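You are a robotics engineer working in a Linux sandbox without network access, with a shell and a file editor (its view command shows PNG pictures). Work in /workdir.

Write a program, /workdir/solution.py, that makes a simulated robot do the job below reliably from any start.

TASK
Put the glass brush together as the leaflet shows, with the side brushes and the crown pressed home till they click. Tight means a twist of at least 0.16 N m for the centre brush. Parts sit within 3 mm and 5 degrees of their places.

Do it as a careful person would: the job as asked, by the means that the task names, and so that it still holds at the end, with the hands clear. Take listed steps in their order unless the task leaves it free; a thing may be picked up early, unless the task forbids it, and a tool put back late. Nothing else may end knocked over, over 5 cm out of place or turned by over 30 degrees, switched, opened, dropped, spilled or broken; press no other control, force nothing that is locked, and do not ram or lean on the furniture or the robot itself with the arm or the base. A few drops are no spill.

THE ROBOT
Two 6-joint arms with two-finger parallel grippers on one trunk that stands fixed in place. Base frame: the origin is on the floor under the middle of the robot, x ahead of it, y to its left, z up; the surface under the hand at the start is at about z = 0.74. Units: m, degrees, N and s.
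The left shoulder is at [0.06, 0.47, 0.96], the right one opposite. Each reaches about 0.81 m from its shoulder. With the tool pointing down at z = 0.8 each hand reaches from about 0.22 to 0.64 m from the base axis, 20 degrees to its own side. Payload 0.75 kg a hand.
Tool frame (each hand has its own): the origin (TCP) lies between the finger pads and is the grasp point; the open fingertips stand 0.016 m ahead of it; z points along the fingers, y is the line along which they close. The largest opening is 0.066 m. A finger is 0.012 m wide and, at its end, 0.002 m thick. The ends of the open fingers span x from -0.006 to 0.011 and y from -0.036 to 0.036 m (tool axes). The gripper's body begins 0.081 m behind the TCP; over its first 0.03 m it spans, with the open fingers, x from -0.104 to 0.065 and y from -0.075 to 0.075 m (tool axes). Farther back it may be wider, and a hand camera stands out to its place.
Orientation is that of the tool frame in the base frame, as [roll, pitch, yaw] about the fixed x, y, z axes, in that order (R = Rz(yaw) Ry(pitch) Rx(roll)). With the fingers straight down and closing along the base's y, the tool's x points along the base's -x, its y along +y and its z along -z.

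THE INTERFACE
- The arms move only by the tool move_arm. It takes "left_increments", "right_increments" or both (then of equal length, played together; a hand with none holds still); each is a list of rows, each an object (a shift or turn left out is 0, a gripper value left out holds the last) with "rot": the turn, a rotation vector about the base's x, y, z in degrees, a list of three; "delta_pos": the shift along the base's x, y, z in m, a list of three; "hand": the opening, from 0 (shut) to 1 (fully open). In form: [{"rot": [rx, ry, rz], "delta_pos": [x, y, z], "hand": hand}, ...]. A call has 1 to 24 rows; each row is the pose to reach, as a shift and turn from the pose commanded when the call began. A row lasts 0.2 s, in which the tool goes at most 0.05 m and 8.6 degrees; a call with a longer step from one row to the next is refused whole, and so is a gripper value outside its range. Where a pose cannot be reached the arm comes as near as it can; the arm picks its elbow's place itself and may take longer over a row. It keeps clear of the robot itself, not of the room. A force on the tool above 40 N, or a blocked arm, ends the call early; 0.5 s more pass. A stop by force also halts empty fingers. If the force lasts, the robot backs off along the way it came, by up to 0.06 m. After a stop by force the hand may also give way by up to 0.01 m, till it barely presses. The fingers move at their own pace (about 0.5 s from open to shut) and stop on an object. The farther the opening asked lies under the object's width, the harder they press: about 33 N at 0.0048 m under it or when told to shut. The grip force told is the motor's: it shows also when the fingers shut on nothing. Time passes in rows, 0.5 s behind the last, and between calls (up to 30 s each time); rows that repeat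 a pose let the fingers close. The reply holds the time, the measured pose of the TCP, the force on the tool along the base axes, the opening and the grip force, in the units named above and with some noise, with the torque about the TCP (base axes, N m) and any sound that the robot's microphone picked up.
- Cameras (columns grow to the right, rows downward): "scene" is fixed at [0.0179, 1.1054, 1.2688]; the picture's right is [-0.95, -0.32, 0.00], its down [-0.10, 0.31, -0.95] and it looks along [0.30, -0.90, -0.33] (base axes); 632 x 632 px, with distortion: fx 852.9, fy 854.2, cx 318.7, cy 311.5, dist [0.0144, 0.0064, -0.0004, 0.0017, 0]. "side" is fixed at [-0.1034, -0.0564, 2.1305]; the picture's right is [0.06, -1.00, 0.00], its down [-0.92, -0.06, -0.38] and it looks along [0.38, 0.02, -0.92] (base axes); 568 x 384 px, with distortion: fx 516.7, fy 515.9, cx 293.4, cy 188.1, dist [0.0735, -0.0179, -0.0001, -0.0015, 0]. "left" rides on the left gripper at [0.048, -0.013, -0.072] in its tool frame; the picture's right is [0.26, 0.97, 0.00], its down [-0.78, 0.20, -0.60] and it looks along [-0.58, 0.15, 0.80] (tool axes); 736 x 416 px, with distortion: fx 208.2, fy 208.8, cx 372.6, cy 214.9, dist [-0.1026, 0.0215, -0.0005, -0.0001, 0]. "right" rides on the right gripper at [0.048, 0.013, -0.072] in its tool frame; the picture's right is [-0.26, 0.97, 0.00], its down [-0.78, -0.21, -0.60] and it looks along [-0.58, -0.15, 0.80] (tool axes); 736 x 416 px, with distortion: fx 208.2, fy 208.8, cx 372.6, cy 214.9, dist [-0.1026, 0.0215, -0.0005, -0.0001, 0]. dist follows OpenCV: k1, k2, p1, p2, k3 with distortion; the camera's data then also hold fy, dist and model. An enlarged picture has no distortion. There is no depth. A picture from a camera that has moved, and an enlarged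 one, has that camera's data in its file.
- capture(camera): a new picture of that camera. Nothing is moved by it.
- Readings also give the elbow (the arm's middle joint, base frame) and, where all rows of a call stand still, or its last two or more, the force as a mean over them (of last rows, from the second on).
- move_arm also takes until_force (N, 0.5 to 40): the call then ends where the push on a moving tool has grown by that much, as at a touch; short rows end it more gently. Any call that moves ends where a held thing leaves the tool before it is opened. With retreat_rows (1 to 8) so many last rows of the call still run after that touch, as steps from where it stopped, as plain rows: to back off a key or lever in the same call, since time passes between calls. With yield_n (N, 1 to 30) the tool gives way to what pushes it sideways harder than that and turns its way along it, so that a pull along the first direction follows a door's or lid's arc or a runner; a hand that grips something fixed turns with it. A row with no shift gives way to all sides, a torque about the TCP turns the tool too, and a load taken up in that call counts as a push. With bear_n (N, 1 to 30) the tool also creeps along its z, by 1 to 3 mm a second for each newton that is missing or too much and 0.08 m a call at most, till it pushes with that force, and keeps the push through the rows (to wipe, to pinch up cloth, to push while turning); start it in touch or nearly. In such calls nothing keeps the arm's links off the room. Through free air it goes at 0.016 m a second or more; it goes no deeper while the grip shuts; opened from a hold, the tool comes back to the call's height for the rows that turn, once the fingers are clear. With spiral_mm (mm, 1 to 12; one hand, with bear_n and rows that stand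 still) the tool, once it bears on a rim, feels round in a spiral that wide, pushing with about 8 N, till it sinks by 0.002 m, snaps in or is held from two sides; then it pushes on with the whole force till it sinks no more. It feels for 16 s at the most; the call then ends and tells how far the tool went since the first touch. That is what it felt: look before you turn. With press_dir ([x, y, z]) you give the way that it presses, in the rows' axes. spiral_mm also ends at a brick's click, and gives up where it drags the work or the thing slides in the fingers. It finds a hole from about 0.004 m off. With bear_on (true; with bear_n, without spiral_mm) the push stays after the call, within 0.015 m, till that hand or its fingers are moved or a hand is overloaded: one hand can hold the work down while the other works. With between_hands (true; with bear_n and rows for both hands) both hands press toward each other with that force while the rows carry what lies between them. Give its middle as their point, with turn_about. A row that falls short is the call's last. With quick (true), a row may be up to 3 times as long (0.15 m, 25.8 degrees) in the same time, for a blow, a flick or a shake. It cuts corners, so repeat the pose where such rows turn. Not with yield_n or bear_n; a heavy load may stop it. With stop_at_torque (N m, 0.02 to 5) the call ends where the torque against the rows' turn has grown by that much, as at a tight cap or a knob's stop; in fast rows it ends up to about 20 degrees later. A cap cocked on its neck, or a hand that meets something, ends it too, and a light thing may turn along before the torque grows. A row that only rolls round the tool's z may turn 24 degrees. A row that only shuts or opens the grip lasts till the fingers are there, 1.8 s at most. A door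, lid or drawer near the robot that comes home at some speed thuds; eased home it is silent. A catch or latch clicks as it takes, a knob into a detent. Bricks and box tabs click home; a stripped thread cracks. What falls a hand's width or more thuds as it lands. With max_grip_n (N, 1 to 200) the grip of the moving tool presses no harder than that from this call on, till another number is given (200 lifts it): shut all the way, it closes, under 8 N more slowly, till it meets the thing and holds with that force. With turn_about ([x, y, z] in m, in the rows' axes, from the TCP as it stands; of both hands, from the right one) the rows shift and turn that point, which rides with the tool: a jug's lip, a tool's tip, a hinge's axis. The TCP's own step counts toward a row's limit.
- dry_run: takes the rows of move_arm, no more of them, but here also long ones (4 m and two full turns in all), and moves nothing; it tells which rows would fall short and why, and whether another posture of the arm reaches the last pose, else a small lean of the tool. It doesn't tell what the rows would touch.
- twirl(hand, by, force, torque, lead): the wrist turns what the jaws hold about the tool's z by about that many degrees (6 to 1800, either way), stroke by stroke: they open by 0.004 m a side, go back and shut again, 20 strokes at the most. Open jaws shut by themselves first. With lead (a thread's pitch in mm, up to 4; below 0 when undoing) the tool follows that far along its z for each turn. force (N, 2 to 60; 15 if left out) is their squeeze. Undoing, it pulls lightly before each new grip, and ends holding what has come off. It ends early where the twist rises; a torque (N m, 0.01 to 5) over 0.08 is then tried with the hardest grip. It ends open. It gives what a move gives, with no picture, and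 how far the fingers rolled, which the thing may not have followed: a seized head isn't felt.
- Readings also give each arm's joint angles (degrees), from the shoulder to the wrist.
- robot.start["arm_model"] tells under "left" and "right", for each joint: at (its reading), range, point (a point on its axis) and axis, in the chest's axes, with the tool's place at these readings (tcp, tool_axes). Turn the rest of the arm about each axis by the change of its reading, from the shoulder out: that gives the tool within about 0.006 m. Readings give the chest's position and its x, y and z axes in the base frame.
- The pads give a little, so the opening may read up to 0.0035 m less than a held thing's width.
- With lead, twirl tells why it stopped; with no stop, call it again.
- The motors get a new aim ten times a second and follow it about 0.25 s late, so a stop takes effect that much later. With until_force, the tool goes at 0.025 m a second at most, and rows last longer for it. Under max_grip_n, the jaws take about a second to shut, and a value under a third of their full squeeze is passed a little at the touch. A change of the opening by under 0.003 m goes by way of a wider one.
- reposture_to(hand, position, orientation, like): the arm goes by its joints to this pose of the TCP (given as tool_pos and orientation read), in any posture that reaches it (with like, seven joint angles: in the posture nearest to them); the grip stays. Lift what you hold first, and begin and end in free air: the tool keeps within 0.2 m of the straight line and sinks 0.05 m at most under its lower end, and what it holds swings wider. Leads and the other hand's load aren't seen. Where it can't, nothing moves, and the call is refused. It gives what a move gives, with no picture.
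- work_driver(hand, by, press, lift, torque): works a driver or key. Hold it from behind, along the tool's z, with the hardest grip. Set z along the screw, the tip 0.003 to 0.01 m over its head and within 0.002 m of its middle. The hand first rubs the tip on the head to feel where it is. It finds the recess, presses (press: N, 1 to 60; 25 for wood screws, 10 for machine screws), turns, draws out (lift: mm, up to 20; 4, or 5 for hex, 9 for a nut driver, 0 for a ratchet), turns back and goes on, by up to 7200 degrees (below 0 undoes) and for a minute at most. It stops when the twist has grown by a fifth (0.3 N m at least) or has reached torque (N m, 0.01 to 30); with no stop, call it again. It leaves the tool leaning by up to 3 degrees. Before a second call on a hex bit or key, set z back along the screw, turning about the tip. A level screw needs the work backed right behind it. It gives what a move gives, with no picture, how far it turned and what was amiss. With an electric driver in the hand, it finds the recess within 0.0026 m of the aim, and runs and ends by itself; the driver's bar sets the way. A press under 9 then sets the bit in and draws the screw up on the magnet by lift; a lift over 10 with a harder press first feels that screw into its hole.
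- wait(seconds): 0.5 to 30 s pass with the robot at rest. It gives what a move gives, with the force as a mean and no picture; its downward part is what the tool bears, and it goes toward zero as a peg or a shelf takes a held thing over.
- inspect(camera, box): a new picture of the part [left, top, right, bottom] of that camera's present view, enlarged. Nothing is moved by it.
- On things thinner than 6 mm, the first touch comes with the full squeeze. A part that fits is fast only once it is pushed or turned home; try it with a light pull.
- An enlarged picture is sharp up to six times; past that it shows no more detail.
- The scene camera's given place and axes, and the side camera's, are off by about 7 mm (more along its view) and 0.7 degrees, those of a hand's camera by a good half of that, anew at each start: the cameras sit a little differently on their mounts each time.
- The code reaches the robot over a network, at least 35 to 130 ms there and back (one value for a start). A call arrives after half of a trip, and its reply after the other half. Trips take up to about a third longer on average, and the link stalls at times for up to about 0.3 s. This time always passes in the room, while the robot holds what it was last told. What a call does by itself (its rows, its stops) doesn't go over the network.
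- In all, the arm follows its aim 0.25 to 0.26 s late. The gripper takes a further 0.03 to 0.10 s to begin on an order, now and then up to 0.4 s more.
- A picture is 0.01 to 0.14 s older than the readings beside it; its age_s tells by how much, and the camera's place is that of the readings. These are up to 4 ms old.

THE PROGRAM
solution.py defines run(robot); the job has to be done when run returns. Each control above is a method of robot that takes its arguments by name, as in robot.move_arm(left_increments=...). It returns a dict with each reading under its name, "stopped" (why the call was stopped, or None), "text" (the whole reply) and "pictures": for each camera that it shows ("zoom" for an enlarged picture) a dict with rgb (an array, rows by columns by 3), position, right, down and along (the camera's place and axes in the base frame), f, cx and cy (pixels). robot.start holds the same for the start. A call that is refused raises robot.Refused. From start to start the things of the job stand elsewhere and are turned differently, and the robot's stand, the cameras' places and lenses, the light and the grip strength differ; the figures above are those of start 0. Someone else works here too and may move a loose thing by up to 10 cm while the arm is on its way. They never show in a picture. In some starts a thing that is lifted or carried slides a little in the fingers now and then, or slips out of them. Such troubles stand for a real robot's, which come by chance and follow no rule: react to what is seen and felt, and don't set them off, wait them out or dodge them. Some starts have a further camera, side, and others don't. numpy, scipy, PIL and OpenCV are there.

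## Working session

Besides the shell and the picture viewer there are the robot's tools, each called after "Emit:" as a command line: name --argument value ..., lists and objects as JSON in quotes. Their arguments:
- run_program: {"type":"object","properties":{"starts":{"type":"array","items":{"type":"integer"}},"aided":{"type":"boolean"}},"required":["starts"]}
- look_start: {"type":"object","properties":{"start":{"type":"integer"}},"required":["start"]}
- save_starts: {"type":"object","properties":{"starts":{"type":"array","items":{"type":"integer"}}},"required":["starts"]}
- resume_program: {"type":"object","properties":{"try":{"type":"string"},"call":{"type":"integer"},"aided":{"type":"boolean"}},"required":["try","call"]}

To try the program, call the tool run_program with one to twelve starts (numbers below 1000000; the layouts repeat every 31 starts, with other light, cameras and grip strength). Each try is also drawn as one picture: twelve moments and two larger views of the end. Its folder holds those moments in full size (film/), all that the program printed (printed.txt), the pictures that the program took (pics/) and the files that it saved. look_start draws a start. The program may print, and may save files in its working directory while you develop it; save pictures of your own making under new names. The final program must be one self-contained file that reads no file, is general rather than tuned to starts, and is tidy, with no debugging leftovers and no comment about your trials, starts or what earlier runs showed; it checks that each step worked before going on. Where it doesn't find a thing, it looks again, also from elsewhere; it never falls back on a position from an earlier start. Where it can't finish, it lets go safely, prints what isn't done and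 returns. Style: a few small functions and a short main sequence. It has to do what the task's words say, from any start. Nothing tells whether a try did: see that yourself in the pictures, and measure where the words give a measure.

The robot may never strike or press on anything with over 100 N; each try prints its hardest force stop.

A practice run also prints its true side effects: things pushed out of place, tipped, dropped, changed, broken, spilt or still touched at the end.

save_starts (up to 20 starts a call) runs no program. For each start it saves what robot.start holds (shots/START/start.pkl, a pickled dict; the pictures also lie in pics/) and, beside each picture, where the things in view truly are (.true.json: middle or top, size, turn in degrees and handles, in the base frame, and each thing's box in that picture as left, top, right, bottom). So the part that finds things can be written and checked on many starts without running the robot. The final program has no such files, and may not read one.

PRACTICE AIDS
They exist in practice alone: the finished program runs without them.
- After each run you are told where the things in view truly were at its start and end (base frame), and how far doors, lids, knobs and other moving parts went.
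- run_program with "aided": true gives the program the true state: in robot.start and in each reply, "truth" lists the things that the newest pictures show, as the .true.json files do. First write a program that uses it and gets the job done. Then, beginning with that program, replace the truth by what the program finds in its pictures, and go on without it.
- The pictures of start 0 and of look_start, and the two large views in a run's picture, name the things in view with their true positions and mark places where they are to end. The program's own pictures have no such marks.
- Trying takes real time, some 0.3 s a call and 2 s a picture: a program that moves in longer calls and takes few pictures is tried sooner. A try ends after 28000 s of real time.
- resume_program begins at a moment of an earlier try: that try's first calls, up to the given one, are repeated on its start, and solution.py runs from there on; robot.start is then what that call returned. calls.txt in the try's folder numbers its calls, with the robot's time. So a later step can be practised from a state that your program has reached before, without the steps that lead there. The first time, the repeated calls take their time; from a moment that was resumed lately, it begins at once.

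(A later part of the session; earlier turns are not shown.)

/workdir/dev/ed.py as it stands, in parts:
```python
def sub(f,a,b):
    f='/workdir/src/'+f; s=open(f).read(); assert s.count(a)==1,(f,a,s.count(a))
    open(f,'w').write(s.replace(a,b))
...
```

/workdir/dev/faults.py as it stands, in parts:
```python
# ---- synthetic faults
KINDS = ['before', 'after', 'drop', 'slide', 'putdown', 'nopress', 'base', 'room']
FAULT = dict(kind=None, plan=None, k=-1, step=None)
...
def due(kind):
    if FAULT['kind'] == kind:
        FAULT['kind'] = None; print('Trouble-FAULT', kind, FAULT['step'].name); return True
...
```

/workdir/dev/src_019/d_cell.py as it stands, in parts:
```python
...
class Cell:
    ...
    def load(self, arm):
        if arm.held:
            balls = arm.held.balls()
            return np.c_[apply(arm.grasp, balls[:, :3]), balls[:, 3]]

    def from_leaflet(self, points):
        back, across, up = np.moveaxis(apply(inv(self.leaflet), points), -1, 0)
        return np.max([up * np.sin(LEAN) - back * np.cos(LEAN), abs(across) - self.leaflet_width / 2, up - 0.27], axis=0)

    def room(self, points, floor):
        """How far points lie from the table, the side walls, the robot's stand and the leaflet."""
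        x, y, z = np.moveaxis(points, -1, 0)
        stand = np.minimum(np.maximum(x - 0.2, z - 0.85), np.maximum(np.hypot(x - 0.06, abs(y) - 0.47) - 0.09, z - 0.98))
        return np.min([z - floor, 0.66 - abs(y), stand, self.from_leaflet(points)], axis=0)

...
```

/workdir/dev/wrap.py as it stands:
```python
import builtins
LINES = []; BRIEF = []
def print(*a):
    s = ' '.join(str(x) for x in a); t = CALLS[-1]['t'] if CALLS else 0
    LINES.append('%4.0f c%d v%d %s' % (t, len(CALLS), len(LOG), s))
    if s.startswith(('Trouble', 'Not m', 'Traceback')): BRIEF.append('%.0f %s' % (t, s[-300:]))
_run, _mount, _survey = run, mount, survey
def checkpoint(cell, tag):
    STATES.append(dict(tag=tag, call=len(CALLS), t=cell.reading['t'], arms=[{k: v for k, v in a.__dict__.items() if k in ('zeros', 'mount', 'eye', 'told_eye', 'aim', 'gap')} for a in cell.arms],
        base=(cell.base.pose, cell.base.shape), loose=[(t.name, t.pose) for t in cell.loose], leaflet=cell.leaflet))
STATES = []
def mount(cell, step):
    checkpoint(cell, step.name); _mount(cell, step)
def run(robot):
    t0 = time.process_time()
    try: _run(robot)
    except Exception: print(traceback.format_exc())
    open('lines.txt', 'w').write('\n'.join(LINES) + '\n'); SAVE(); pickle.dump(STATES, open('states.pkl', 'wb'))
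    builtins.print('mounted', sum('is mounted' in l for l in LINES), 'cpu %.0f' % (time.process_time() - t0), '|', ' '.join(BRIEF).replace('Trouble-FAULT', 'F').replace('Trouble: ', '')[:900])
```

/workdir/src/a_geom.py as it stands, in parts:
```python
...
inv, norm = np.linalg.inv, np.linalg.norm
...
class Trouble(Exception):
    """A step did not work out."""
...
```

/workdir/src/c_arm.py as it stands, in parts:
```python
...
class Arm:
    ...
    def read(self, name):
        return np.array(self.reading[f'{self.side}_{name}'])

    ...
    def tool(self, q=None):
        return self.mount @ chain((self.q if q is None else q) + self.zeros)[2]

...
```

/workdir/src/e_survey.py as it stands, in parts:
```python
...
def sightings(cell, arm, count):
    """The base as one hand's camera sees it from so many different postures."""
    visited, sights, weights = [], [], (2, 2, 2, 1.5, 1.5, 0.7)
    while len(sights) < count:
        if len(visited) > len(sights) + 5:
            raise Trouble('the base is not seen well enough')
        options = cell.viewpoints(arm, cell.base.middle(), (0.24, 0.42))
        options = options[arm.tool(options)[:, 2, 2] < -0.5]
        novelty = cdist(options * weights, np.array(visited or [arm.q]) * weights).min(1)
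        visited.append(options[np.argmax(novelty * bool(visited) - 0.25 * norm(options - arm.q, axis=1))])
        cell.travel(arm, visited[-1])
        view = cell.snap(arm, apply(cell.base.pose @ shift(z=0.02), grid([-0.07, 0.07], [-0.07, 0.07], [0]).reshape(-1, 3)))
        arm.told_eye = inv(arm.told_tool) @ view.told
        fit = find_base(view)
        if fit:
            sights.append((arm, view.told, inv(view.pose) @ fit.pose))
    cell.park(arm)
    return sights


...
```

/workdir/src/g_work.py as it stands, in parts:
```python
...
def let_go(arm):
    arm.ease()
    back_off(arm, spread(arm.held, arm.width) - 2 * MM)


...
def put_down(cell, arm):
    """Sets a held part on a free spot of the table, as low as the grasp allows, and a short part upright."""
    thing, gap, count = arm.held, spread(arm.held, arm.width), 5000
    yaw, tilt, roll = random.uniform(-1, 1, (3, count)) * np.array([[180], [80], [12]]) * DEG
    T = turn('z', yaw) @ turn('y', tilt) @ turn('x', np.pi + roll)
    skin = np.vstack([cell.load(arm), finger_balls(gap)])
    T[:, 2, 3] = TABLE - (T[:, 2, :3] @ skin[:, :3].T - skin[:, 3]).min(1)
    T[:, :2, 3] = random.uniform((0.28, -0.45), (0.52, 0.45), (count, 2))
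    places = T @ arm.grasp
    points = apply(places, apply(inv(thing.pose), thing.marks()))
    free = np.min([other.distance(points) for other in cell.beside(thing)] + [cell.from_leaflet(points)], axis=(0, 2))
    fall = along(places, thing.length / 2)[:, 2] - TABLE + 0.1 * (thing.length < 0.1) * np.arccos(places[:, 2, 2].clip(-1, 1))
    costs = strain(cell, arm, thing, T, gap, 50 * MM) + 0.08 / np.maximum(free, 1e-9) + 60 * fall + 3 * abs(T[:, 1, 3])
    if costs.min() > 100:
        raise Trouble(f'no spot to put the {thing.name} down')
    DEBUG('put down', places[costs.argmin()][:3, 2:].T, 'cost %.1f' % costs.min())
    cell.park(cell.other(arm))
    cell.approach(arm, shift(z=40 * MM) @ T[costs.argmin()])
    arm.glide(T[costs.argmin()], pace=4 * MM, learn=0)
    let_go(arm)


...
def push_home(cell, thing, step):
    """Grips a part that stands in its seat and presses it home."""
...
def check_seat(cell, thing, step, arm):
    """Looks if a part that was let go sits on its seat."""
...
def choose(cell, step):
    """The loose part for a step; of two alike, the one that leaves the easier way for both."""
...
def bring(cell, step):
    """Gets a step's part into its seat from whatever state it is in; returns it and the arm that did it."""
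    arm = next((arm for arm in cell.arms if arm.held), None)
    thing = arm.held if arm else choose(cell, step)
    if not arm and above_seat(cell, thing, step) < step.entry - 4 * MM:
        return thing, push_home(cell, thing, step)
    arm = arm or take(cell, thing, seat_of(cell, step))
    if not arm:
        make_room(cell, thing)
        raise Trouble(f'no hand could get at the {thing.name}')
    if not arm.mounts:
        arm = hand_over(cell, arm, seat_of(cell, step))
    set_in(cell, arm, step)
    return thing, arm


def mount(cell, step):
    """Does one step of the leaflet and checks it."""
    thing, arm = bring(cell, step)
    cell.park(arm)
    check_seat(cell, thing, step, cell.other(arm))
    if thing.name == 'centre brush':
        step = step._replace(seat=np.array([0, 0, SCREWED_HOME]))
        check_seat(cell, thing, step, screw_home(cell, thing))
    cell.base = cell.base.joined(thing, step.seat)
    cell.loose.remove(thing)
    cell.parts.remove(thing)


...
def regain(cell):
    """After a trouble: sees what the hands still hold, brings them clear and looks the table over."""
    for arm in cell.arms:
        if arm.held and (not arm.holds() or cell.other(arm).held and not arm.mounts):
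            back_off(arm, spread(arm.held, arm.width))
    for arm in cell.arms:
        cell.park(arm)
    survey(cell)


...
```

Emit:
run_program --starts '[0,1,2,3,5,9]' --aided true

```text
start 0: the program ran to its end; ended at 2216 s after 784 calls; force stops 0; side effects: none; picture: runs/020_start0/film.png
truly, at the start (base frame, m): brush base middle [0.444, -0.076, 0.763], turned -86.0 degrees; guide ring middle [0.478, -0.444, 0.754], turned 84.0 degrees; centre brush middle [0.563, -0.223, 0.827], turned 56.0 degrees; crown brush middle [0.352, -0.223, 0.767], turned 101.0 degrees; side brush middle [0.363, 0.31, 0.819], turned -31.0 degrees; side brush middle [0.526, 0.063, 0.819], turned -153.0 degrees; side brush middle [0.341, 0.023, 0.763], turned 79.0 degrees; side brush middle [0.411, 0.2, 0.771], turned 98.0 degrees; side brush board middle [0.433, 0.185, 0.753], turned -92.0 degrees; centre brush board middle [0.435, -0.34, 0.752], turned -90.0 degrees
truly, at the end (base frame, m): brush base middle [0.444, -0.077, 0.763], turned -85.0 degrees; guide ring middle [0.444, -0.077, 0.908], turned -175.0 degrees; centre brush middle [0.444, -0.077, 0.857], turned 83.0 degrees; crown brush middle [0.444, -0.077, 0.951], turned 113.0 degrees; side brush middle [0.399, -0.04, 0.843], turned 164.0 degrees; side brush middle [0.481, -0.033, 0.843], turned -175.0 degrees; side brush middle [0.407, -0.122, 0.843], turned 83.0 degrees; side brush middle [0.488, -0.115, 0.843], turned -85.0 degrees; centre brush board middle [0.435, -0.34, 0.752], turned -90.0 degrees; side brush board middle [0.432, 0.185, 0.753], turned -92.0 degrees
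mounted 7 cpu 249 | 312 F after centre brush 322 the centre brush has moved. 752 F putdown crown 774 test put down of the crown. 979 F base red brush 997 the red brush does not go in. 1271 F drop red brush 1286 the red brush has slipped out. 1524 F before blue brush 1685 F room blue brush 1744 no hand could get at the blue brush. 1968 F base guide ring 1993 the base has moved.

start 1: the program ran to its end; ended at 2116 s after 744 calls; force stops 1, the hardest at 51 N; side effects: none; picture: runs/020_start1/film.png
truly, at the start (base frame, m): brush base middle [0.467, -0.055, 0.763], turned -80.0 degrees; guide ring middle [0.383, -0.472, 0.753], turned 130.0 degrees; centre brush middle [0.568, -0.37, 0.767], turned -101.0 degrees; crown brush middle [0.535, -0.213, 0.759], turned 121.0 degrees; side brush middle [0.331, 0.159, 0.771], turned -177.0 degrees; side brush middle [0.318, -0.069, 0.819], turned -63.0 degrees; side brush middle [0.463, 0.327, 0.819], turned -95.0 degrees; side brush middle [0.527, 0.153, 0.819], turned 18.0 degrees; side brush board middle [0.324, 0.178, 0.753], turned -91.0 degrees; centre brush board middle [0.38, -0.338, 0.752], turned -92.0 degrees; glass brush leaflet middle [0.698, -0.061, 0.873], turned -96.0 degrees
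truly, at the end (base frame, m): brush base middle [0.467, -0.054, 0.763], turned -80.0 degrees; guide ring middle [0.467, -0.054, 0.908], turned -80.0 degrees; centre brush middle [0.467, -0.054, 0.857], turned 163.0 degrees; crown brush middle [0.467, -0.054, 0.951], turned 169.0 degrees; side brush middle [0.514, -0.088, 0.843], turned 100.0 degrees; side brush middle [0.433, -0.102, 0.843], turned -64.0 degrees; side brush middle [0.5, -0.007, 0.843], turned 66.0 degrees; side brush middle [0.419, -0.021, 0.843], turned 15.0 degrees; centre brush board middle [0.38, -0.338, 0.752], turned -92.0 degrees; side brush board middle [0.324, 0.178, 0.753], turned -91.0 degrees
mounted 7 cpu 276 | 317 F after centre brush 330 the centre brush has moved. 853 F putdown crown 874 test put down of the crown. 1095 F putdown red brush 1109 the left arm was stopped: stopped in row 12 (left hand): the force on the tool passed its limit at 51 N (the readings are from after the stop); the commanded pose is now the measured one. 1267 F before red brush 1470 F drop blue brush 1480 the blue brush has slipped out. 1713 F base blue brush 1750 the base has moved. 2006 F slide guide ring

start 2: the program ran to its end; ended at 2172 s after 773 calls; force stops 0; side effects: none; picture: runs/020_start2/film.png
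truly, at the start (base frame, m): brush base middle [0.476, -0.114, 0.763], turned -89.0 degrees; guide ring middle [0.485, -0.483, 0.753], turned -120.0 degrees; centre brush middle [0.582, -0.307, 0.827], turned 116.0 degrees; crown brush middle [0.469, -0.267, 0.767], turned 88.0 degrees; side brush middle [0.566, 0.148, 0.819], turned 12.0 degrees; side brush middle [0.367, 0.273, 0.819], turned -176.0 degrees; side brush middle [0.525, 0.063, 0.819], turned 170.0 degrees; side brush middle [0.503, 0.279, 0.819], turned -116.0 degrees; side brush board middle [0.407, 0.114, 0.753], turned -73.0 degrees; centre brush board middle [0.421, -0.395, 0.752], turned -86.0 degrees
truly, at the end (base frame, m): brush base middle [0.476, -0.114, 0.763], turned -88.0 degrees; guide ring middle [0.475, -0.114, 0.908], turned 2.0 degrees; centre brush middle [0.476, -0.114, 0.857], turned -175.0 degrees; crown brush middle [0.476, -0.114, 0.951], turned 171.0 degrees; side brush middle [0.518, -0.154, 0.843], turned 41.0 degrees; side brush middle [0.436, -0.156, 0.843], turned -150.0 degrees; side brush middle [0.516, -0.072, 0.843], turned 176.0 degrees; side brush middle [0.434, -0.074, 0.843], turned 82.0 degrees; centre brush board middle [0.421, -0.395, 0.752], turned -86.0 degrees
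mounted 7 cpu 174 | 360 F putdown centre brush 378 test put down of the centre brush. 878 F nopress crown 952 F base red brush 1039 the base has moved. 1253 F after red brush 1271 the red brush has moved. 1532 F room blue brush 1590 no hand could get at the blue brush. 1884 F slide blue brush

start 3: the program ran to its end; ended at 1980 s after 715 calls; force stops 0; side effects: none; picture: runs/020_start3/film.png
truly, at the start (base frame, m): brush base middle [0.405, -0.11, 0.763], turned -90.0 degrees; guide ring middle [0.337, -0.546, 0.752], turned -36.0 degrees; centre brush middle [0.413, -0.315, 0.835], turned 1.0 degrees; crown brush middle [0.462, -0.238, 0.759], turned 109.0 degrees; side brush middle [0.416, 0.244, 0.819], turned -63.0 degrees; side brush middle [0.467, 0.164, 0.771], turned -30.0 degrees; side brush middle [0.467, 0.041, 0.77], turned 158.0 degrees; side brush middle [0.354, 0.023, 0.819], turned -21.0 degrees; side brush board middle [0.385, 0.14, 0.753], turned -90.0 degrees; centre brush board middle [0.387, -0.411, 0.752], turned -105.0 degrees; glass brush leaflet middle [0.677, -0.2, 0.873], turned -82.0 degrees
truly, at the end (base frame, m): brush base middle [0.405, -0.111, 0.763], turned -89.0 degrees; guide ring middle [0.405, -0.11, 0.908], turned -89.0 degrees; centre brush middle [0.405, -0.111, 0.857], turned 29.0 degrees; crown brush middle [0.405, -0.111, 0.951], turned 146.0 degrees; side brush middle [0.363, -0.07, 0.843], turned -12.0 degrees; side brush middle [0.445, -0.069, 0.843], turned -164.0 degrees; side brush middle [0.365, -0.152, 0.843], turned 60.0 degrees; side brush middle [0.447, -0.151, 0.843], turned 61.0 degrees; centre brush board middle [0.387, -0.411, 0.752], turned -105.0 degrees
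mounted 7 cpu 164 | 338 F drop centre brush 348 the centre brush has slipped out. 773 F putdown crown 787 test put down of the crown. 992 F after red brush 1004 the red brush has moved. 1215 F before red brush 1358 F drop blue brush 1376 the blue brush has slipped out. 1669 F putdown blue brush 1684 test put down of the blue brush. 1897 F slide guide ring

start 5: the program ran to its end; ended at 2357 s after 814 calls; force stops 0; side effects: none; picture: runs/020_start5/film.png
truly, at the start (base frame, m): brush base middle [0.355, -0.06, 0.763], turned -90.0 degrees; guide ring middle [0.359, -0.392, 0.754], turned 67.0 degrees; centre brush middle [0.442, -0.201, 0.827], turned 101.0 degrees; crown brush middle [0.272, -0.192, 0.759], turned 44.0 degrees; side brush middle [0.44, 0.151, 0.819], turned -19.0 degrees; side brush middle [0.448, 0.283, 0.819], turned -53.0 degrees; side brush middle [0.302, 0.064, 0.819], turned 81.0 degrees; side brush middle [0.351, 0.283, 0.771], turned 102.0 degrees; glass brush leaflet middle [0.642, -0.095, 0.873], turned -85.0 degrees; centre brush board middle [0.389, -0.389, 0.752], turned -105.0 degrees; side brush board middle [0.338, 0.202, 0.753], turned -88.0 degrees
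truly, at the end (base frame, m): brush base middle [0.356, -0.06, 0.763], turned -90.0 degrees; guide ring middle [0.355, -0.059, 0.908], turned -90.0 degrees; centre brush middle [0.356, -0.06, 0.857], turned 110.0 degrees; crown brush middle [0.356, -0.06, 0.951], turned 47.0 degrees; side brush middle [0.315, -0.019, 0.843], turned 22.0 degrees; side brush middle [0.397, -0.018, 0.843], turned 154.0 degrees; side brush middle [0.315, -0.101, 0.843], turned -169.0 degrees; side brush middle [0.397, -0.1, 0.843], turned 56.0 degrees; centre brush board middle [0.389, -0.389, 0.752], turned -105.0 degrees; side brush board middle [0.338, 0.202, 0.753], turned -88.0 degrees
mounted 7 cpu 266 | 657 F base crown 785 F after red brush 793 the red brush has moved. 1085 F putdown red brush 1099 test put down of the red brush. 1353 F room blue brush 1405 no hand could get at the blue brush. 1706 the blue brush is not where it was seen. 1832 F base blue brush 1921 the base has moved. 2150 F after guide ring 2160 the guide ring has moved.

start 9: the program ran to its end; ended at 2226 s after 811 calls; force stops 0; side effects: none; picture: runs/020_start9/film.png
truly, at the start (base frame, m): brush base middle [0.478, 0.01, 0.763], turned -54.0 degrees; guide ring middle [0.432, -0.429, 0.753], turned -25.0 degrees; centre brush middle [0.485, -0.247, 0.835], turned -141.0 degrees; crown brush middle [0.575, -0.221, 0.759], turned -51.0 degrees; side brush middle [0.358, 0.237, 0.771], turned 128.0 degrees; side brush middle [0.578, 0.204, 0.819], turned 94.0 degrees; side brush middle [0.457, 0.38, 0.819], turned 65.0 degrees; side brush middle [0.54, 0.351, 0.819], turned -13.0 degrees; side brush board middle [0.435, 0.24, 0.753], turned -90.0 degrees; centre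 brush board middle [0.435, -0.29, 0.752], turned -90.0 degrees
truly, at the end (base frame, m): brush base middle [0.478, 0.009, 0.763], turned -55.0 degrees; guide ring middle [0.479, 0.01, 0.908], turned 125.0 degrees; centre brush middle [0.478, 0.009, 0.857], turned -60.0 degrees; crown brush middle [0.478, 0.009, 0.951], turned -76.0 degrees; side brush middle [0.535, -0.001, 0.843], turned -85.0 degrees; side brush middle [0.488, 0.066, 0.843], turned 36.0 degrees; side brush middle [0.468, -0.048, 0.843], turned -165.0 degrees; side brush middle [0.421, 0.019, 0.843], turned -102.0 degrees; centre brush board middle [0.435, -0.29, 0.752], turned -90.0 degrees; side brush board middle [0.435, 0.24, 0.753], turned -90.0 degrees
mounted 7 cpu 227 | 256 F room centre brush 337 no hand could get at the centre brush. 812 F base crown 840 the base has moved. 1062 F slide red brush 1081 the red brush does not go in. 1327 F base red brush 1416 the base has moved. 1710 F drop blue brush 1726 the blue brush has slipped out. 1996 F before blue brush
```

```bash
cd /workdir; grep -n -A8 "FAULT putdown red" runs/020_start1/lines.txt | cut -c1-200; grep -n -B3 -A6 "FAULT slide red" runs/020_start9/lines.txt | cut -c1-200; grep -n -B12 -A3 "not where it was seen" runs/020_start5/lines.txt | cut -c1-160; grep -n -A12 "FAULT nopress" runs/020_start2/lines.txt | cut -c1-160; grep -h "put down \[" -A1 runs/020_start*/lines.txt | cut -c1-120
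```

```text
111:1095 c318 v62 Trouble-FAULT putdown red brush
112-1095 c318 v62 put down [[1.  0.1 0.3]
113- [0.2 0.4 0.8]] cost 4.1
114-1109 c322 v62 Trouble: the left arm was stopped: stopped in row 12 (left hand): the force on the tool passed its limit at 51 N (the readings are from after the stop); the commanded pose is now the
115-1184 c341 v70  find base 8 [469.6 -53.5 855.8] up1.00 s0.64 1234
116-1184 c341 v70  find red br 8 [334.3 160.  770.9] up-0.06 s0.47 259
117-1184 c341 v70  find blue b 8 [320.6 -68.6 819.1] up1.00 s0.54 392
118-1184 c341 v70  find blue b 8 [466.8 330.3 819.4] up1.00 s0.24 62
119-1184 c341 v70  find blue b 8 [461.3 305.7 787.2] up-0.74 s0.32 95
116-1042 c315 v61 take red brush left 10 True
117-1053 c318 v61  see red br 1 mid [-1.3  0.5  1.2] rot [ 0.1 -0.1 -0. ] s0.76 n171
118-1059 c322 v62   grip t1059 [-0.1  0.1 -1.6] F [ 3.4 -1.1  1. ] w16.7 
119:1062 c323 v62 Trouble-FAULT slide red brush
120-1062 c323 v62 put down [[ 0.5  0.7  0.4]
121- [ 0.2 -0.1  0.7]] cost 3.5
122-1081 c330 v62 Trouble: the red brush does not go in.
123-1166 c351 v70  find base 8 [480.9   8.  854.6] up1.00 s0.69 1019
124-1166 c351 v70  find red br 8 [361.6 236.9 771.9] up0.00 s0.65 633
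125-1166 c351 v70  find red br 8 [275.8 -33.8 785. ] up0.51 s0.12 88
176-1636 c471 v96   dip t1636 [-0.3 -0.6 -6. ] F [-4.8  5.2 -3.4] w16.5 
177-1638 c472 v96   down t1638 [-0.2 -0.6  4.6] F [ 4.3 -5.5  4.1] w16.5 
178-1639 c473 v96   press t1639 [ 0.3 -0.3  3.7] F [-9.1  9.6  1.5] w16.5 heard: snap
179-1677 c483 v96  see base 2 mid [-0.2  0.4  0.2] rot [ 0.1 -0.   0.1] s0.61 n1165
180-1677 c483 v98  see blue b 2 mid [ 0.7 -0.5  0.2] rot [-0.1  0.4 -0. ] s0.60 n408
181-1677 c483 v98   above seat 0.2
182-1677 c483 v98 The blue brush is mounted.
183-1706 c489 v98  find blue b 2 [469.2 310.6 779.4] up0.69 s0.02 9
184-1706 c489 v100  find blue b 2 [ 246. -720.  822.] up1.00 s0.00 0
185-1706 c489 v100  find blue b 2 [ 258. -678.  822.] up1.00 s0.00 0
186-1706 c489 v100  find blue b 2 [ 270. -630.  822.] up1.00 s0.00 0
187-1706 c489 v100  find blue b 2 [ 282. -576.  822.] up1.00 s0.00 0
188:1706 c489 v100 Trouble: the blue brush is not where it was seen.
189-1786 c508 v108  find base 8 [361.  -61.2 854.9] up1.00 s0.66 1600
190-1786 c508 v108  find guide  8 [ 363.5 -392.   755.9] up1.00 s0.72 960
191-1786 c508 v108  find blue b 8 [329.9  88.  761.2] up0.04 s0.48 202
86: 878 c256 v43 Trouble-FAULT nopress crown
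87- 907 c265 v43  see base 2 mid [ 0.1  0.1 -0. ] rot [ 0.1 -0.   0.1] s0.67 n542
88- 907 c265 v45  see crown 2 mid [0.2 0.  0.5] rot [-0.7  0.2  0. ] s0.70 n190
89- 907 c265 v45   above seat 0.5
90- 907 c265 v45 The crown is mounted.
91- 929 c270 v45  find red br 2 [500.9 277.4 819.5] up1.00 s0.65 321
92- 929 c270 v47 take red brush left 70 False
93- 943 c273 v47  see red br 1 mid [-0.4  0.4 -0.5] rot [ 0.  -0.1 -0. ] s0.67 n252
94- 950 c277 v48   grip t950 [ 0.9 -1.1  0.7] F [-2.3  1.2 -0.6] w44.1 
95- 952 c278 v48 Trouble-FAULT base red brush
96- 952 c278 v48 pass 15
97- 977 c284 v48  see red br 2 mid [-0.9 -0.5 -1.9] rot [0.2 0.1 0. ] s0.64 n467
98- 985 c286 v50  see red br 1 mid [ 0.2 -0.6  1.4] rot [-0.1  0.2 -0. ] s0.66 n181
 752 c220 v41 put down [[ 0.  -0.   1. ]
 [ 0.3 -0.3  0.7]] cost 3.0
--
 979 c287 v59 put down [[-0.8 -0.5  0.3]
 [ 0.6  0.5  0.8]] cost 4.0
--
1730 c506 v108 put down [[-0.  -0.   1. ]
 [ 0.4 -0.5  0.7]] cost 2.8
--
 853 c253 v44 put down [[ 0.  -0.   1. ]
 [ 0.4 -0.2  0.7]] cost 3.2
--
1095 c318 v62 put down [[1.  0.1 0.3]
 [0.2 0.4 0.8]] cost 4.1
--
 360 c79 v11 put down [[ 0.1 -0.9  0.4]
 [ 0.3  0.1  0.8]] cost 4.0
--
1571 c443 v89 put down [[0.8 0.5 0.5]
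 [0.2 0.1 0.7]] cost 3.5
--
 773 c223 v41 put down [[ 0.  -0.   1. ]
 [ 0.4 -0.3  0.7]] cost 3.3
--
1669 c479 v105 put down [[-0.8 -0.6  0. ]
 [ 0.4  0.2  0.8]] cost 2.5
--
1085 c311 v60 put down [[0.9 0.1 0.5]
 [0.2 0.2 0.7]] cost 4.5
--
1390 c400 v81 put down [[0.8 0.4 0.5]
 [0.2 0.1 0.7]] cost 4.2
--
 319 c73 v11 put down [[-0.   0.   1. ]
 [ 0.3 -0.1  0.7]] cost 2.8
--
1062 c323 v62 put down [[ 0.5  0.7  0.4]
 [ 0.2 -0.1  0.7]] cost 3.5
```

```bash
cd /workdir && python3 - <<'E'
import pickle,numpy as np
np.set_printoptions(precision=1,suppress=True,linewidth=170)
C=pickle.load(open('runs/020_start1/calls.pkl','rb'))
for i,c in enumerate(C):
    if 1090<c['t']<1120: print(i,c['side'],c['t'],c['tool'][:3,3]*1e3,c['tool'][:3,2]*10,c['tool'][:3,1]*10,c['force'],c['width'],len(c['options'].get('left_increments',[])),c['stopped'] and c['stopped'][:30])
import glob,re
for d in sorted(glob.glob('runs/020_start*')):
    C=pickle.load(open(d+'/calls.pkl','rb'))
    print(d[5:], [(round(c['t']),re.search('heard:.*',c['text']).group(0)[7:]) for c in C if 'heard:' in c['text']])
E
grep -h tighten runs/020_start*/lines.txt | cut -c1-60
```

```text
315 left 1091.3 [528.2 152.6 877.7] [ 2.7 -2.  -9.4] [ 5.9  8.1 -0.1] [-0.4 -0.1 -0.2] 0.0355 8 None
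316 left 1092.7 [528.9 153.2 877.8] [ 2.8 -2.  -9.4] [ 5.9  8.1 -0. ] [ 1.5 -0.9 -0.2] 0.0165 3 None
317 left 1095.3 [528.2 154.  924.7] [ 2.7 -2.  -9.4] [5.9 8.1 0. ] [-6.3  4.6 -4.7] 0.0165 10 None
318 left 1101.2 [394.4 425.6 881.1] [-6.1  0.4 -7.9] [-0.1 10.   0.6] [2.3 0.  3. ] 0.0165 24 None
319 left 1103.6 [349.5 438.  835.5] [-7.9 -0.3 -6.1] [-0.7 10.   0.3] [-2.2  0.1 -1. ] 0.0165 9 None
320 left 1106.0 [300.6 443.3 837.2] [-7.5 -0.4 -6.6] [-0.8 10.   0.2] [33.4 -0.1  8.8] 0.0165 9 None
321 left 1108.8 [307.9 444.  803.1] [-7.3 -0.4 -6.8] [-0.8 10.   0.2] [12.6  0.2 -2.7] 0.0166 15 stopped in row 12 (left hand):
322 left 1111.2 [350.3 430.2 856. ] [-7.3 -0.4 -6.8] [-0.8 10.   0.2] [ 4.3  0.6 -2.6] 0.0165 9 None
323 left 1116.3 [ 326.1  396.5 1123.9] [ 2.6 -0.7 -9.6] [3.  9.5 0.1] [ 5.5 -0.9  5.7] 0.0165 22 None
020_start0 [(918, 'snap'), (1184, 'snap'), (1491, 'snap'), (1655, 'snap'), (1897, 'snap')]
020_start1 [(1034, 'snap'), (1239, 'snap'), (1397, 'snap'), (1645, 'snap'), (1945, 'snap')]
020_start2 [(878, 'snap'), (1206, 'snap'), (1501, 'snap'), (1821, 'snap'), (2020, 'snap')]
020_start3 [(943, 'snap'), (1170, 'snap'), (1293, 'snap'), (1608, 'snap'), (1836, 'snap')]
020_start5 [(740, 'snap'), (1009, 'snap'), (1323, 'snap'), (1639, 'snap'), (2098, 'snap')]
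020_start9 [(992, 'snap'), (1251, 'snap'), (1635, 'snap'), (1965, 'snap'), (2078, 'snap')]
 691 c200 v36    tighten M 0.37 F [ 2.9  2.7 -0.4] [ 0.  -0.
 783 c227 v39    tighten M 0.13 F [12.1  8.4 12. ] [-0.   0.
 784 c228 v39    tighten M 0.31 F [10.1  6.4  8.9] [-0.   0.
 786 c229 v39    tighten M 0.21 F [11.6  5.9 15.2] [-0.1  0.
 787 c230 v39    tighten M 0.29 F [4.8 2.7 7.4] [-0.1  0.1  
 789 c231 v39    tighten M 0.39 F [13.2  9.  11.5] [-0.1  0.
 780 c223 v36    tighten M 0.35 F [-9.8 -8.1  4. ] [-0.2 -0.
 781 c224 v36    tighten M 0.41 F [ 9.5  8.8 14. ] [-0.2 -0.
 711 c202 v36    tighten M 0.29 F [ -9.8 -12.1   8.5] [-0.  
 712 c203 v36    tighten M 0.60 F [ 0.8 -0.9  6.1] [-0.  -0.
 584 c165 v25    tighten M 0.29 F [ 3.9  5.8 19.4] [0.  0.3 
 585 c166 v25    tighten M 0.34 F [-3.5 -4.8 14.6] [0.  0.3 
 586 c167 v25    tighten M 0.35 F [ 0.  -1.1 16.7] [ 0.   0.
 588 c168 v25    tighten M 0.37 F [-1.9 -3.2 14.8] [ 0.   0.
 589 c169 v25    tighten M 0.37 F [-1.5 -3.4 15.3] [-0.   0.
 738 c230 v40    tighten M 0.17 F [ 12.3 -19.3   3.6] [ 0.  
 740 c231 v40    tighten M 0.18 F [ 11.  -17.9   4.7] [-0.  
 741 c232 v40    tighten M 0.23 F [ 12.2 -17.9   3.1] [-0.1 
 742 c233 v40    tighten M 0.35 F [ 11.6 -18.5   3.5] [ 0.1 
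 744 c234 v40    tighten M 0.28 F [ 12.1 -17.6   3.8] [ 0.1 
 745 c235 v40    tighten M 0.27 F [ 12.5 -17.5   3.4] [ 0.  
 746 c236 v40    tighten M 0.36 F [ 12.1 -16.4   3.2] [ 0.1 
```

```bash
cd /workdir && export PYTHONPATH=$PYTHONPATH:dev && python3 - <<'E'
from ed import *
sub('g_work.py', "+ [cell.from_leaflet(points)], axis=(0, 2))", "+ [cell.room(points, 0)], axis=(0, 2))")
sub('g_work.py', """    arm = next((arm for arm in cell.arms if arm.held), None)
    thing = arm.held if arm else choose(cell, step)
""", """    for arm in cell.arms:
        if arm.held and arm.held.name != step.name:
            put_down(cell, arm)
    arm = next((arm for arm in cell.arms if arm.held), None)
    thing = arm.held if arm else choose(cell, step)
""")
sub('g_work.py', """    if thing.name == 'centre brush':
        step = step._replace""", """    if step.clicks and not arm.clicked:
        check_seat(cell, thing, step, push_home(cell, thing, step))
    if thing.name == 'centre brush':
        step = step._replace""")
sub('e_survey.py', """        options = options[arm.tool(options)[:, 2, 2] < -0.5]
        novelty = cdist(options * weights, np.array(visited or [arm.q]) * weights).min(1)
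        visited.append(options[np.argmax(novelty * bool(visited) - 0.25 * norm(options - arm.q, axis=1))])
""", """        novelty = cdist(options * weights, np.array(visited or [arm.q]) * weights).min(1) * bool(visited)
        effort = 0.25 * norm(options - arm.q, axis=1) + 99 * (arm.tool(options)[:, 2, 2] > -0.5)
        visited.append(options[np.argmax(novelty - effort)])
""")
E
python3 - <<'E'
s=open('/workdir/dev/faults.py').read()
s=s.replace("KINDS = ['before', 'after', 'drop', 'slide', 'putdown', 'nopress', 'base', 'room']","KINDS = ['early', 'early', 'deaf', 'putdown']")
s+='''
_dip = dip
def dip(arm, T):
    ok = _dip(arm, T)
    if ok and due('early'):
        let_go(arm); raise Trouble('test early release')
    return ok
_set_in2 = set_in
def set_in(cell, arm, step):
    _set_in2(cell, arm, step)
    if step.clicks and due('deaf'): arm.clicked = False
'''
open('/workdir/dev/faults2.py','w').write(s)
E
dev/build.sh dev/wrap.py dev/faults2.py
```

```text
(no output)
```

Emit:
run_program --starts '[7,10,13,37]' --aided true

```text
start 7: the program ran to its end; ended at 2295 s after 816 calls; force stops 0; side effects: none; picture: runs/021_start7/film.png
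truly, at the start (base frame, m): brush base middle [0.38, -0.146, 0.763], turned 78.0 degrees; guide ring middle [0.531, -0.466, 0.753], turned -172.0 degrees; centre brush middle [0.582, -0.253, 0.827], turned -5.0 degrees; crown brush middle [0.418, -0.453, 0.767], turned 17.0 degrees; side brush middle [0.364, 0.119, 0.772], turned -34.0 degrees; side brush middle [0.437, 0.28, 0.819], turned -140.0 degrees; side brush middle [0.564, 0.053, 0.819], turned 27.0 degrees; side brush middle [0.561, 0.229, 0.763], turned -24.0 degrees; side brush board middle [0.435, 0.14, 0.753], turned -90.0 degrees; centre brush board middle [0.42, -0.449, 0.752], turned -73.0 degrees
truly, at the end (base frame, m): brush base middle [0.38, -0.145, 0.763], turned 78.0 degrees; guide ring middle [0.38, -0.146, 0.908], turned -12.0 degrees; centre brush middle [0.38, -0.145, 0.857], turned 1.0 degrees; crown brush middle [0.38, -0.145, 0.951], turned 56.0 degrees; side brush middle [0.412, -0.194, 0.843], turned 125.0 degrees; side brush middle [0.332, -0.177, 0.843], turned -105.0 degrees; side brush middle [0.429, -0.114, 0.843], turned 18.0 degrees; side brush middle [0.348, -0.097, 0.843], turned -16.0 degrees; centre brush board middle [0.42, -0.449, 0.752], turned -73.0 degrees
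mounted 7 cpu 219 | 387 F early centre brush 392 test early release. 837 F deaf crown 1038 F putdown red brush 1058 test put down of the red brush. 1446 F deaf red brush 1650 F early blue brush 1655 test early release. 1862 F early blue brush 1866 test early release. 2110 F early guide ring 2115 test early release.

start 10: the program ran to its end; ended at 2264 s after 808 calls; force stops 0; side effects: none; picture: runs/021_start10/film.png
truly, at the start (base frame, m): brush base middle [0.438, -0.083, 0.763], turned -114.0 degrees; guide ring middle [0.369, -0.413, 0.754], turned 51.0 degrees; centre brush middle [0.414, -0.268, 0.835], turned -93.0 degrees; crown brush middle [0.297, -0.255, 0.767], turned -9.0 degrees; side brush middle [0.518, 0.203, 0.819], turned -49.0 degrees; side brush middle [0.299, 0.122, 0.771], turned -41.0 degrees; side brush middle [0.473, 0.311, 0.819], turned 2.0 degrees; side brush middle [0.368, 0.328, 0.819], turned 87.0 degrees; side brush board middle [0.323, 0.195, 0.753], turned -91.0 degrees; centre brush board middle [0.366, -0.346, 0.752], turned -93.0 degrees; glass brush leaflet middle [0.695, -0.011, 0.873], turned -89.0 degrees
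truly, at the end (base frame, m): brush base middle [0.439, -0.084, 0.763], turned -113.0 degrees; guide ring middle [0.438, -0.084, 0.908], turned 158.0 degrees; centre brush middle [0.439, -0.084, 0.857], turned -76.0 degrees; crown brush middle [0.439, -0.084, 0.951], turned -89.0 degrees; side brush middle [0.461, -0.138, 0.843], turned 177.0 degrees; side brush middle [0.385, -0.106, 0.843], turned -123.0 degrees; side brush middle [0.492, -0.062, 0.843], turned -112.0 degrees; side brush middle [0.417, -0.031, 0.843], turned -47.0 degrees; centre brush board middle [0.366, -0.346, 0.752], turned -93.0 degrees; side brush board middle [0.325, 0.194, 0.753], turned -91.0 degrees
mounted 7 cpu 230 | 746 F putdown crown 761 test put down of the crown. 1056 F deaf red brush 1267 F putdown red brush 1284 test put down of the red brush. 1621 F early blue brush 1626 test early release. 1863 F early blue brush 1868 test early release. 2081 F early guide ring 2086 test early release.

start 13: the program ran to its end; ended at 2149 s after 748 calls; force stops 0; side effects: none; picture: runs/021_start13/film.png
truly, at the start (base frame, m): brush base middle [0.405, -0.06, 0.763], turned -90.0 degrees; guide ring middle [0.455, -0.412, 0.754], turned -170.0 degrees; centre brush middle [0.545, -0.287, 0.827], turned -9.0 degrees; crown brush middle [0.317, -0.196, 0.759], turned -129.0 degrees; side brush middle [0.471, 0.151, 0.819], turned -94.0 degrees; side brush middle [0.47, 0.066, 0.819], turned 76.0 degrees; side brush middle [0.491, 0.243, 0.819], turned 167.0 degrees; side brush middle [0.392, 0.278, 0.771], turned 166.0 degrees; side brush board middle [0.375, 0.206, 0.753], turned -93.0 degrees; centre brush board middle [0.385, -0.34, 0.752],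 turned -90.0 degrees; glass brush leaflet middle [0.687, 0.008, 0.873], turned -99.0 degrees
truly, at the end (base frame, m): brush base middle [0.406, -0.06, 0.763], turned -89.0 degrees; guide ring middle [0.455, -0.412, 0.754], turned -170.0 degrees; centre brush middle [0.406, -0.06, 0.857], turned -2.0 degrees; crown brush middle [0.406, -0.06, 0.952], turned 20.0 degrees; side brush middle [0.364, -0.02, 0.843], turned -87.0 degrees; side brush middle [0.47, 0.066, 0.819], turned 76.0 degrees; side brush middle [0.491, 0.243, 0.819], turned 167.0 degrees; side brush middle [0.195, 0.238, 0.763], turned 1.0 degrees; centre brush board middle [0.385, -0.34, 0.752], turned -90.0 degrees; side brush board middle [0.375, 0.206, 0.753], turned -93.0 degrees
mounted 3 cpu 196 | 373 F early centre brush 377 test early release. 778 the crown has moved. 1122 F deaf crown 1271 F putdown red brush 1290 test put down of the red brush. 1619 F putdown red brush 1635 test put down of the red brush. 1747 the red brush is not where it was seen. 1843 the red brush is not where it was seen. 1934 the red brush is not where it was seen. 2030 the red brush is not where it was seen. 2138 the red brush is not where it was seen. 2138 Not mounted: red brush, blue brush, blue brush, guide ring

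start 37: the program ran to its end; ended at 2125 s after 815 calls; force stops 0; side effects: none; picture: runs/021_start37/film.png
truly, at the start (base frame, m): brush base middle [0.446, -0.001, 0.763], turned -88.0 degrees; guide ring middle [0.517, -0.343, 0.754], turned 75.0 degrees; centre brush middle [0.553, -0.22, 0.827], turned 83.0 degrees; crown brush middle [0.601, -0.139, 0.759], turned -56.0 degrees; side brush middle [0.483, 0.387, 0.819], turned -27.0 degrees; side brush middle [0.559, 0.294, 0.819], turned 86.0 degrees; side brush middle [0.439, 0.239, 0.773], turned 34.0 degrees; side brush middle [0.366, 0.132, 0.819], turned 169.0 degrees; side brush board middle [0.422, 0.24, 0.753], turned -94.0 degrees; centre brush board middle [0.429, -0.27, 0.752], turned -91.0 degrees
truly, at the end (base frame, m): brush base middle [0.443, 0.005, 0.763], turned -93.0 degrees; guide ring middle [0.444, 0.005, 0.908], turned 177.0 degrees; centre brush middle [0.443, 0.005, 0.857], turned 101.0 degrees; crown brush middle [0.443, 0.005, 0.951], turned -37.0 degrees; side brush middle [0.482, -0.038, 0.843], turned -9.0 degrees; side brush middle [0.486, 0.044, 0.843], turned 17.0 degrees; side brush middle [0.4, -0.034, 0.843], turned -77.0 degrees; side brush middle [0.404, 0.048, 0.843], turned 145.0 degrees; centre brush board middle [0.429, -0.27, 0.752], turned -91.0 degrees; side brush board middle [0.422, 0.24, 0.753], turned -94.0 degrees
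mounted 7 cpu 146 | 367 F early centre brush 371 test early release. 881 F deaf crown 993 F putdown red brush 1008 test put down of the red brush. 1342 F early red brush 1346 test early release. 1616 F early blue brush 1621 test early release. 1811 F putdown blue brush 1828 test put down of the blue brush.
```

```bash
cd /workdir; grep -n -B6 -A12 "778 .*Trouble" runs/021_start13/lines.txt | cut -c1-160; sed -n '/^1271/,$p' runs/021_start13/lines.txt | cut -c1-130 | head -90
```

```text
61- 758 c224 v36  see centre 2 mid [ 0.2 -0.3 -0.2] rot [-0.  -0.1  0. ] s0.54 n586
62- 758 c224 v36   above seat -0.2
63- 758 c224 v36 The centre brush is mounted.
64- 768 c226 v36  find crown 2 [ 314.6 -194.7  758.4] up1.00 s0.54 103
65- 768 c226 v38 take crown right 5 True
66- 778 c229 v38  see crown 1 mid [-0.  0. -0.] rot [-0.  0.  0.] s0.00 n62
67: 778 c229 v39 Trouble: the crown has moved.
68- 849 c246 v47  find base 8 [402.1 -58.2 842.4] up1.00 s0.61 1143
69- 849 c246 v47  find crown 8 [ 314.6 -194.7  761.5] up1.00 s0.00 0
70- 849 c246 v47  find crown 8 [ 258.  -183.6  748. ] up-0.11 s0.28 66
71- 849 c246 v47  find red br 8 [387.7 281.2 769.9] up-0.05 s0.56 483
72- 849 c246 v47  find red br 8 [466.8 151.4 818.2] up1.00 s0.45 281
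73- 849 c246 v47  find blue b 8 [465.9  69.4 819. ] up1.00 s0.58 266
74- 849 c246 v47  find blue b 8 [486.8 245.1 818.3] up1.00 s0.56 430
75- 849 c246 v47  find guide  8 [ 454.2 -409.6  756.3] up1.00 s0.72 883
76- 936 c263 v55  find base 16 [402.5 -58.1 842.2] up1.00 s0.65 1011
77- 936 c263 v55  find crown 16 [ 314.6 -194.7  761.5] up1.00 s0.00 0
78- 936 c263 v55  find crown 16 [ 258.4 -184.7  749.9] up-0.00 s0.27 96
79-1013 c277 v63  find base 24 [402.2 -57.9 842.1] up1.00 s0.67 1229
1271 c362 v76 Trouble-FAULT putdown red brush
1271 c362 v76 put down [[0.  0.9 0.4]
 [0.3 0.  0.7]] cost 4.4
1290 c369 v76 Trouble: test put down of the red brush.
1362 c388 v84  find base 8 [402.8 -57.6 854.6] up1.00 s0.77 1396
1362 c388 v84  find red br 8 [386.4 280.6 768.7] up-0.01 s0.62 373
1362 c388 v84  find red br 8 [282.2 119.3 768.5] up0.14 s0.53 295
1362 c388 v84  find blue b 8 [465.8  69.3 819. ] up1.00 s0.49 318
1362 c388 v84  find blue b 8 [485.1 246.  817.8] up1.00 s0.64 341
1362 c388 v84  find guide  8 [ 455.4 -410.1  755.1] up1.00 s0.74 901
1388 c392 v84  find red br 2 [283.2 117.8 770.3] up0.16 s0.69 314
1388 c392 v86 take red brush left 30 True
1398 c395 v86  see red br 1 mid [ 0.5 -0.2  0.5] rot [-0. -0.  0.] s0.72 n190
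1405 c399 v87   grip t1405 [ 1.3 -0.4  0.7] F [-0.1 -0.2  0.6] w16.5 
1442 c409 v87  see red br 2 mid [-2.4 -1.5  1.5] rot [ 0.2 -0.1 -0. ] s0.69 n370
1442 c409 v89  see base 2 mid [ 0.  -0.9  0.1] rot [ 0.1 -0.   0. ] s0.60 n1363
1445 c410 v89    miss 1.6 [ 0.3 -2.   6.1]
1446 c411 v89    miss 1.1 [ 0.3 -1.3  5.2]
1448 c412 v89    miss 1.9 [ 1.5 -0.9  5.6]
1449 c413 v89    miss 0.7 [0.4 0.3 3.4]
1451 c414 v89    miss 1.4 [-0.1  0.8  3.2]
1452 c415 v89    miss 1.3 [-0.1  0.6  3.6]
1454 c416 v89    miss 0.7 [-0.1  0.4  3.8]
1456 c417 v89   dip t1456 [-0.   0.5 -4.3] F [ 0.3  1.7 -1.8] w16.5 
1458 c418 v89   down t1458 [ 0.6 -0.2  2.9] F [ 0.  -1.2 -1.7] w16.5 
1459 c419 v89   press t1459 [0.5 0.  1.8] F [-0.8  1.   0.7] w16.5 
1460 c420 v89   press t1460 [0.7 0.1 1.7] F [-2.3  2.8  3.6] w16.5 
1461 c421 v89   press t1461 [0.7 0.1 1.5] F [-1.7  3.5  5.9] w16.5 
1463 c422 v89   press t1463 [0.6 0.1 0.2] F [-4.4  5.6 12.9] w16.5 heard: snap
1498 c433 v89  see base 2 mid [-0.1  0.1 -0.1] rot [ 0.  -0.  -0.1] s0.61 n969
1498 c433 v91  see red br 2 mid [-0.7 -0.1  0.6] rot [0.2 0.  0. ] s0.64 n438
1498 c433 v91   above seat 0.6
1498 c433 v91 The red brush is mounted.
1526 c439 v91  find red br 2 [387.3 280.6 770.6] up-0.01 s0.67 337
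1526 c439 v93 take red brush left 110 False
1538 c442 v93  see red br 1 mid [-0.6 -0.7  0.1] rot [-0.   0.1 -0. ] s0.78 n229
1542 c444 v94   grip t1542 [2.1 0.  1.5] F [-1.6  1.8  2. ] w44.5 
1544 c445 v94 pass 0
1583 c453 v94  see red br 2 mid [-1.1  0.7 -0.4] rot [ 0.  -0.3 -0. ] s0.59 n489
1599 c457 v96  see red br 1 mid [-0.7 -0.2  2.7] rot [0.1 0.2 0. ] s0.70 n167
1605 c461 v97   grip t1605 [ 0.2 -0.1 -0.4] F [-0.2 -2.9 -0.8] w16.5 
1619 c467 v97 Trouble-FAULT putdown red brush
1619 c467 v97 put down [[-0.  -0.9  0.4]
 [ 0.3  0.3  0.7]] cost 4.7
1635 c473 v97 Trouble: test put down of the red brush.
1724 c494 v105  find base 8 [402.4 -57.8 855.7] up1.00 s0.70 1462
1724 c494 v105  find red br 8 [296.5 239.2 784.6] up0.43 s0.00 0
1724 c494 v105  find red br 8 [188.  239.3 761.5] up0.01 s0.64 570
1724 c494 v105  find blue b 8 [465.9  68.9 819.4] up1.00 s0.59 315
1724 c494 v105  find blue b 8 [485.8 246.2 818.1] up1.00 s0.70 382
1724 c494 v105  find guide  8 [ 454.7 -410.3  755.5] up1.00 s0.75 831
1747 c497 v105  find red br 2 [190.3 238.7 763.5] up-0.01 s0.38 195
1747 c497 v107 Trouble: the red brush is not where it was seen.
1822 c515 v115  find base 8 [402.6 -58.2 855.6] up1.00 s0.67 1426
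1822 c515 v115  find blue b 8 [466.2  68.7 819.5] up1.00 s0.66 463
1822 c515 v115  find blue b 8 [486.2 245.5 818.3] up1.00 s0.62 249
1822 c515 v115  find guide  8 [ 453.8 -409.6  755.9] up1.00 s0.73 760
1822 c515 v115  find red br 8 [188.1 239.3 762.5] up0.02 s0.62 266
1843 c518 v115  find red br 2 [190.3 238.5 763.3] up-0.02 s0.38 207
1843 c518 v117 Trouble: the red brush is not where it was seen.
1911 c533 v125  find base 8 [402.3 -58.1 855.1] up1.00 s0.67 1009
1911 c533 v125  find blue b 8 [466.2  68.2 818.5] up1.00 s0.63 347
1911 c533 v125  find blue b 8 [485.7 246.3 818.6] up1.00 s0.68 432
1911 c533 v125  find guide  8 [ 454.3 -409.9  755.6] up1.00 s0.78 733
1911 c533 v125  find red br 8 [188.5 238.2 764.4] up-0.01 s0.69 206
1934 c537 v125  find red br 2 [190.  237.6 762.9] up-0.03 s0.32 172
1934 c537 v127  find red br 2 [229.5 230.  795.5] up0.63 s0.31 94
1934 c537 v127 Trouble: the red brush is not where it was seen.
2007 c553 v135  find base 8 [402.3 -57.9 855.8] up1.00 s0.71 1588
2007 c553 v135  find blue b 8 [466.   68.9 819.6] up1.00 s0.56 279
2007 c553 v135  find blue b 8 [486.  246.  819.4] up1.00 s0.61 367
2007 c553 v135  find guide  8 [ 454.4 -409.9  755.7] up1.00 s0.66 784
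2007 c553 v135  find red br 8 [184.8 242.3 779.6] up-0.23 s0.44 148
2030 c556 v135  find red br 2 [190.1 238.9 762.9] up0.00 s0.32 175
2030 c556 v137 Trouble: the red brush is not where it was seen.
2114 c576 v145  find base 8 [402.5 -57.5 854.5] up1.00 s0.64 1592
2114 c576 v145  find blue b 8 [465.9  68.8 818.3] up1.00 s0.52 394
2114 c576 v145  find blue b 8 [485.8 246.2 818.7] up1.00 s0.54 406
2114 c576 v145  find guide  8 [ 455.4 -410.1  754.9] up1.00 s0.75 655
2114 c576 v145  find red br 8 [189.1 239.3 764.5] up0.00 s0.64 352
2138 c579 v145  find red br 2 [190.5 239.  763.7] up-0.01 s0.35 187
2138 c579 v147 Trouble: the red brush is not where it was seen.
2138 c579 v147 Not mounted: red brush, blue brush, blue brush, guide ring
```

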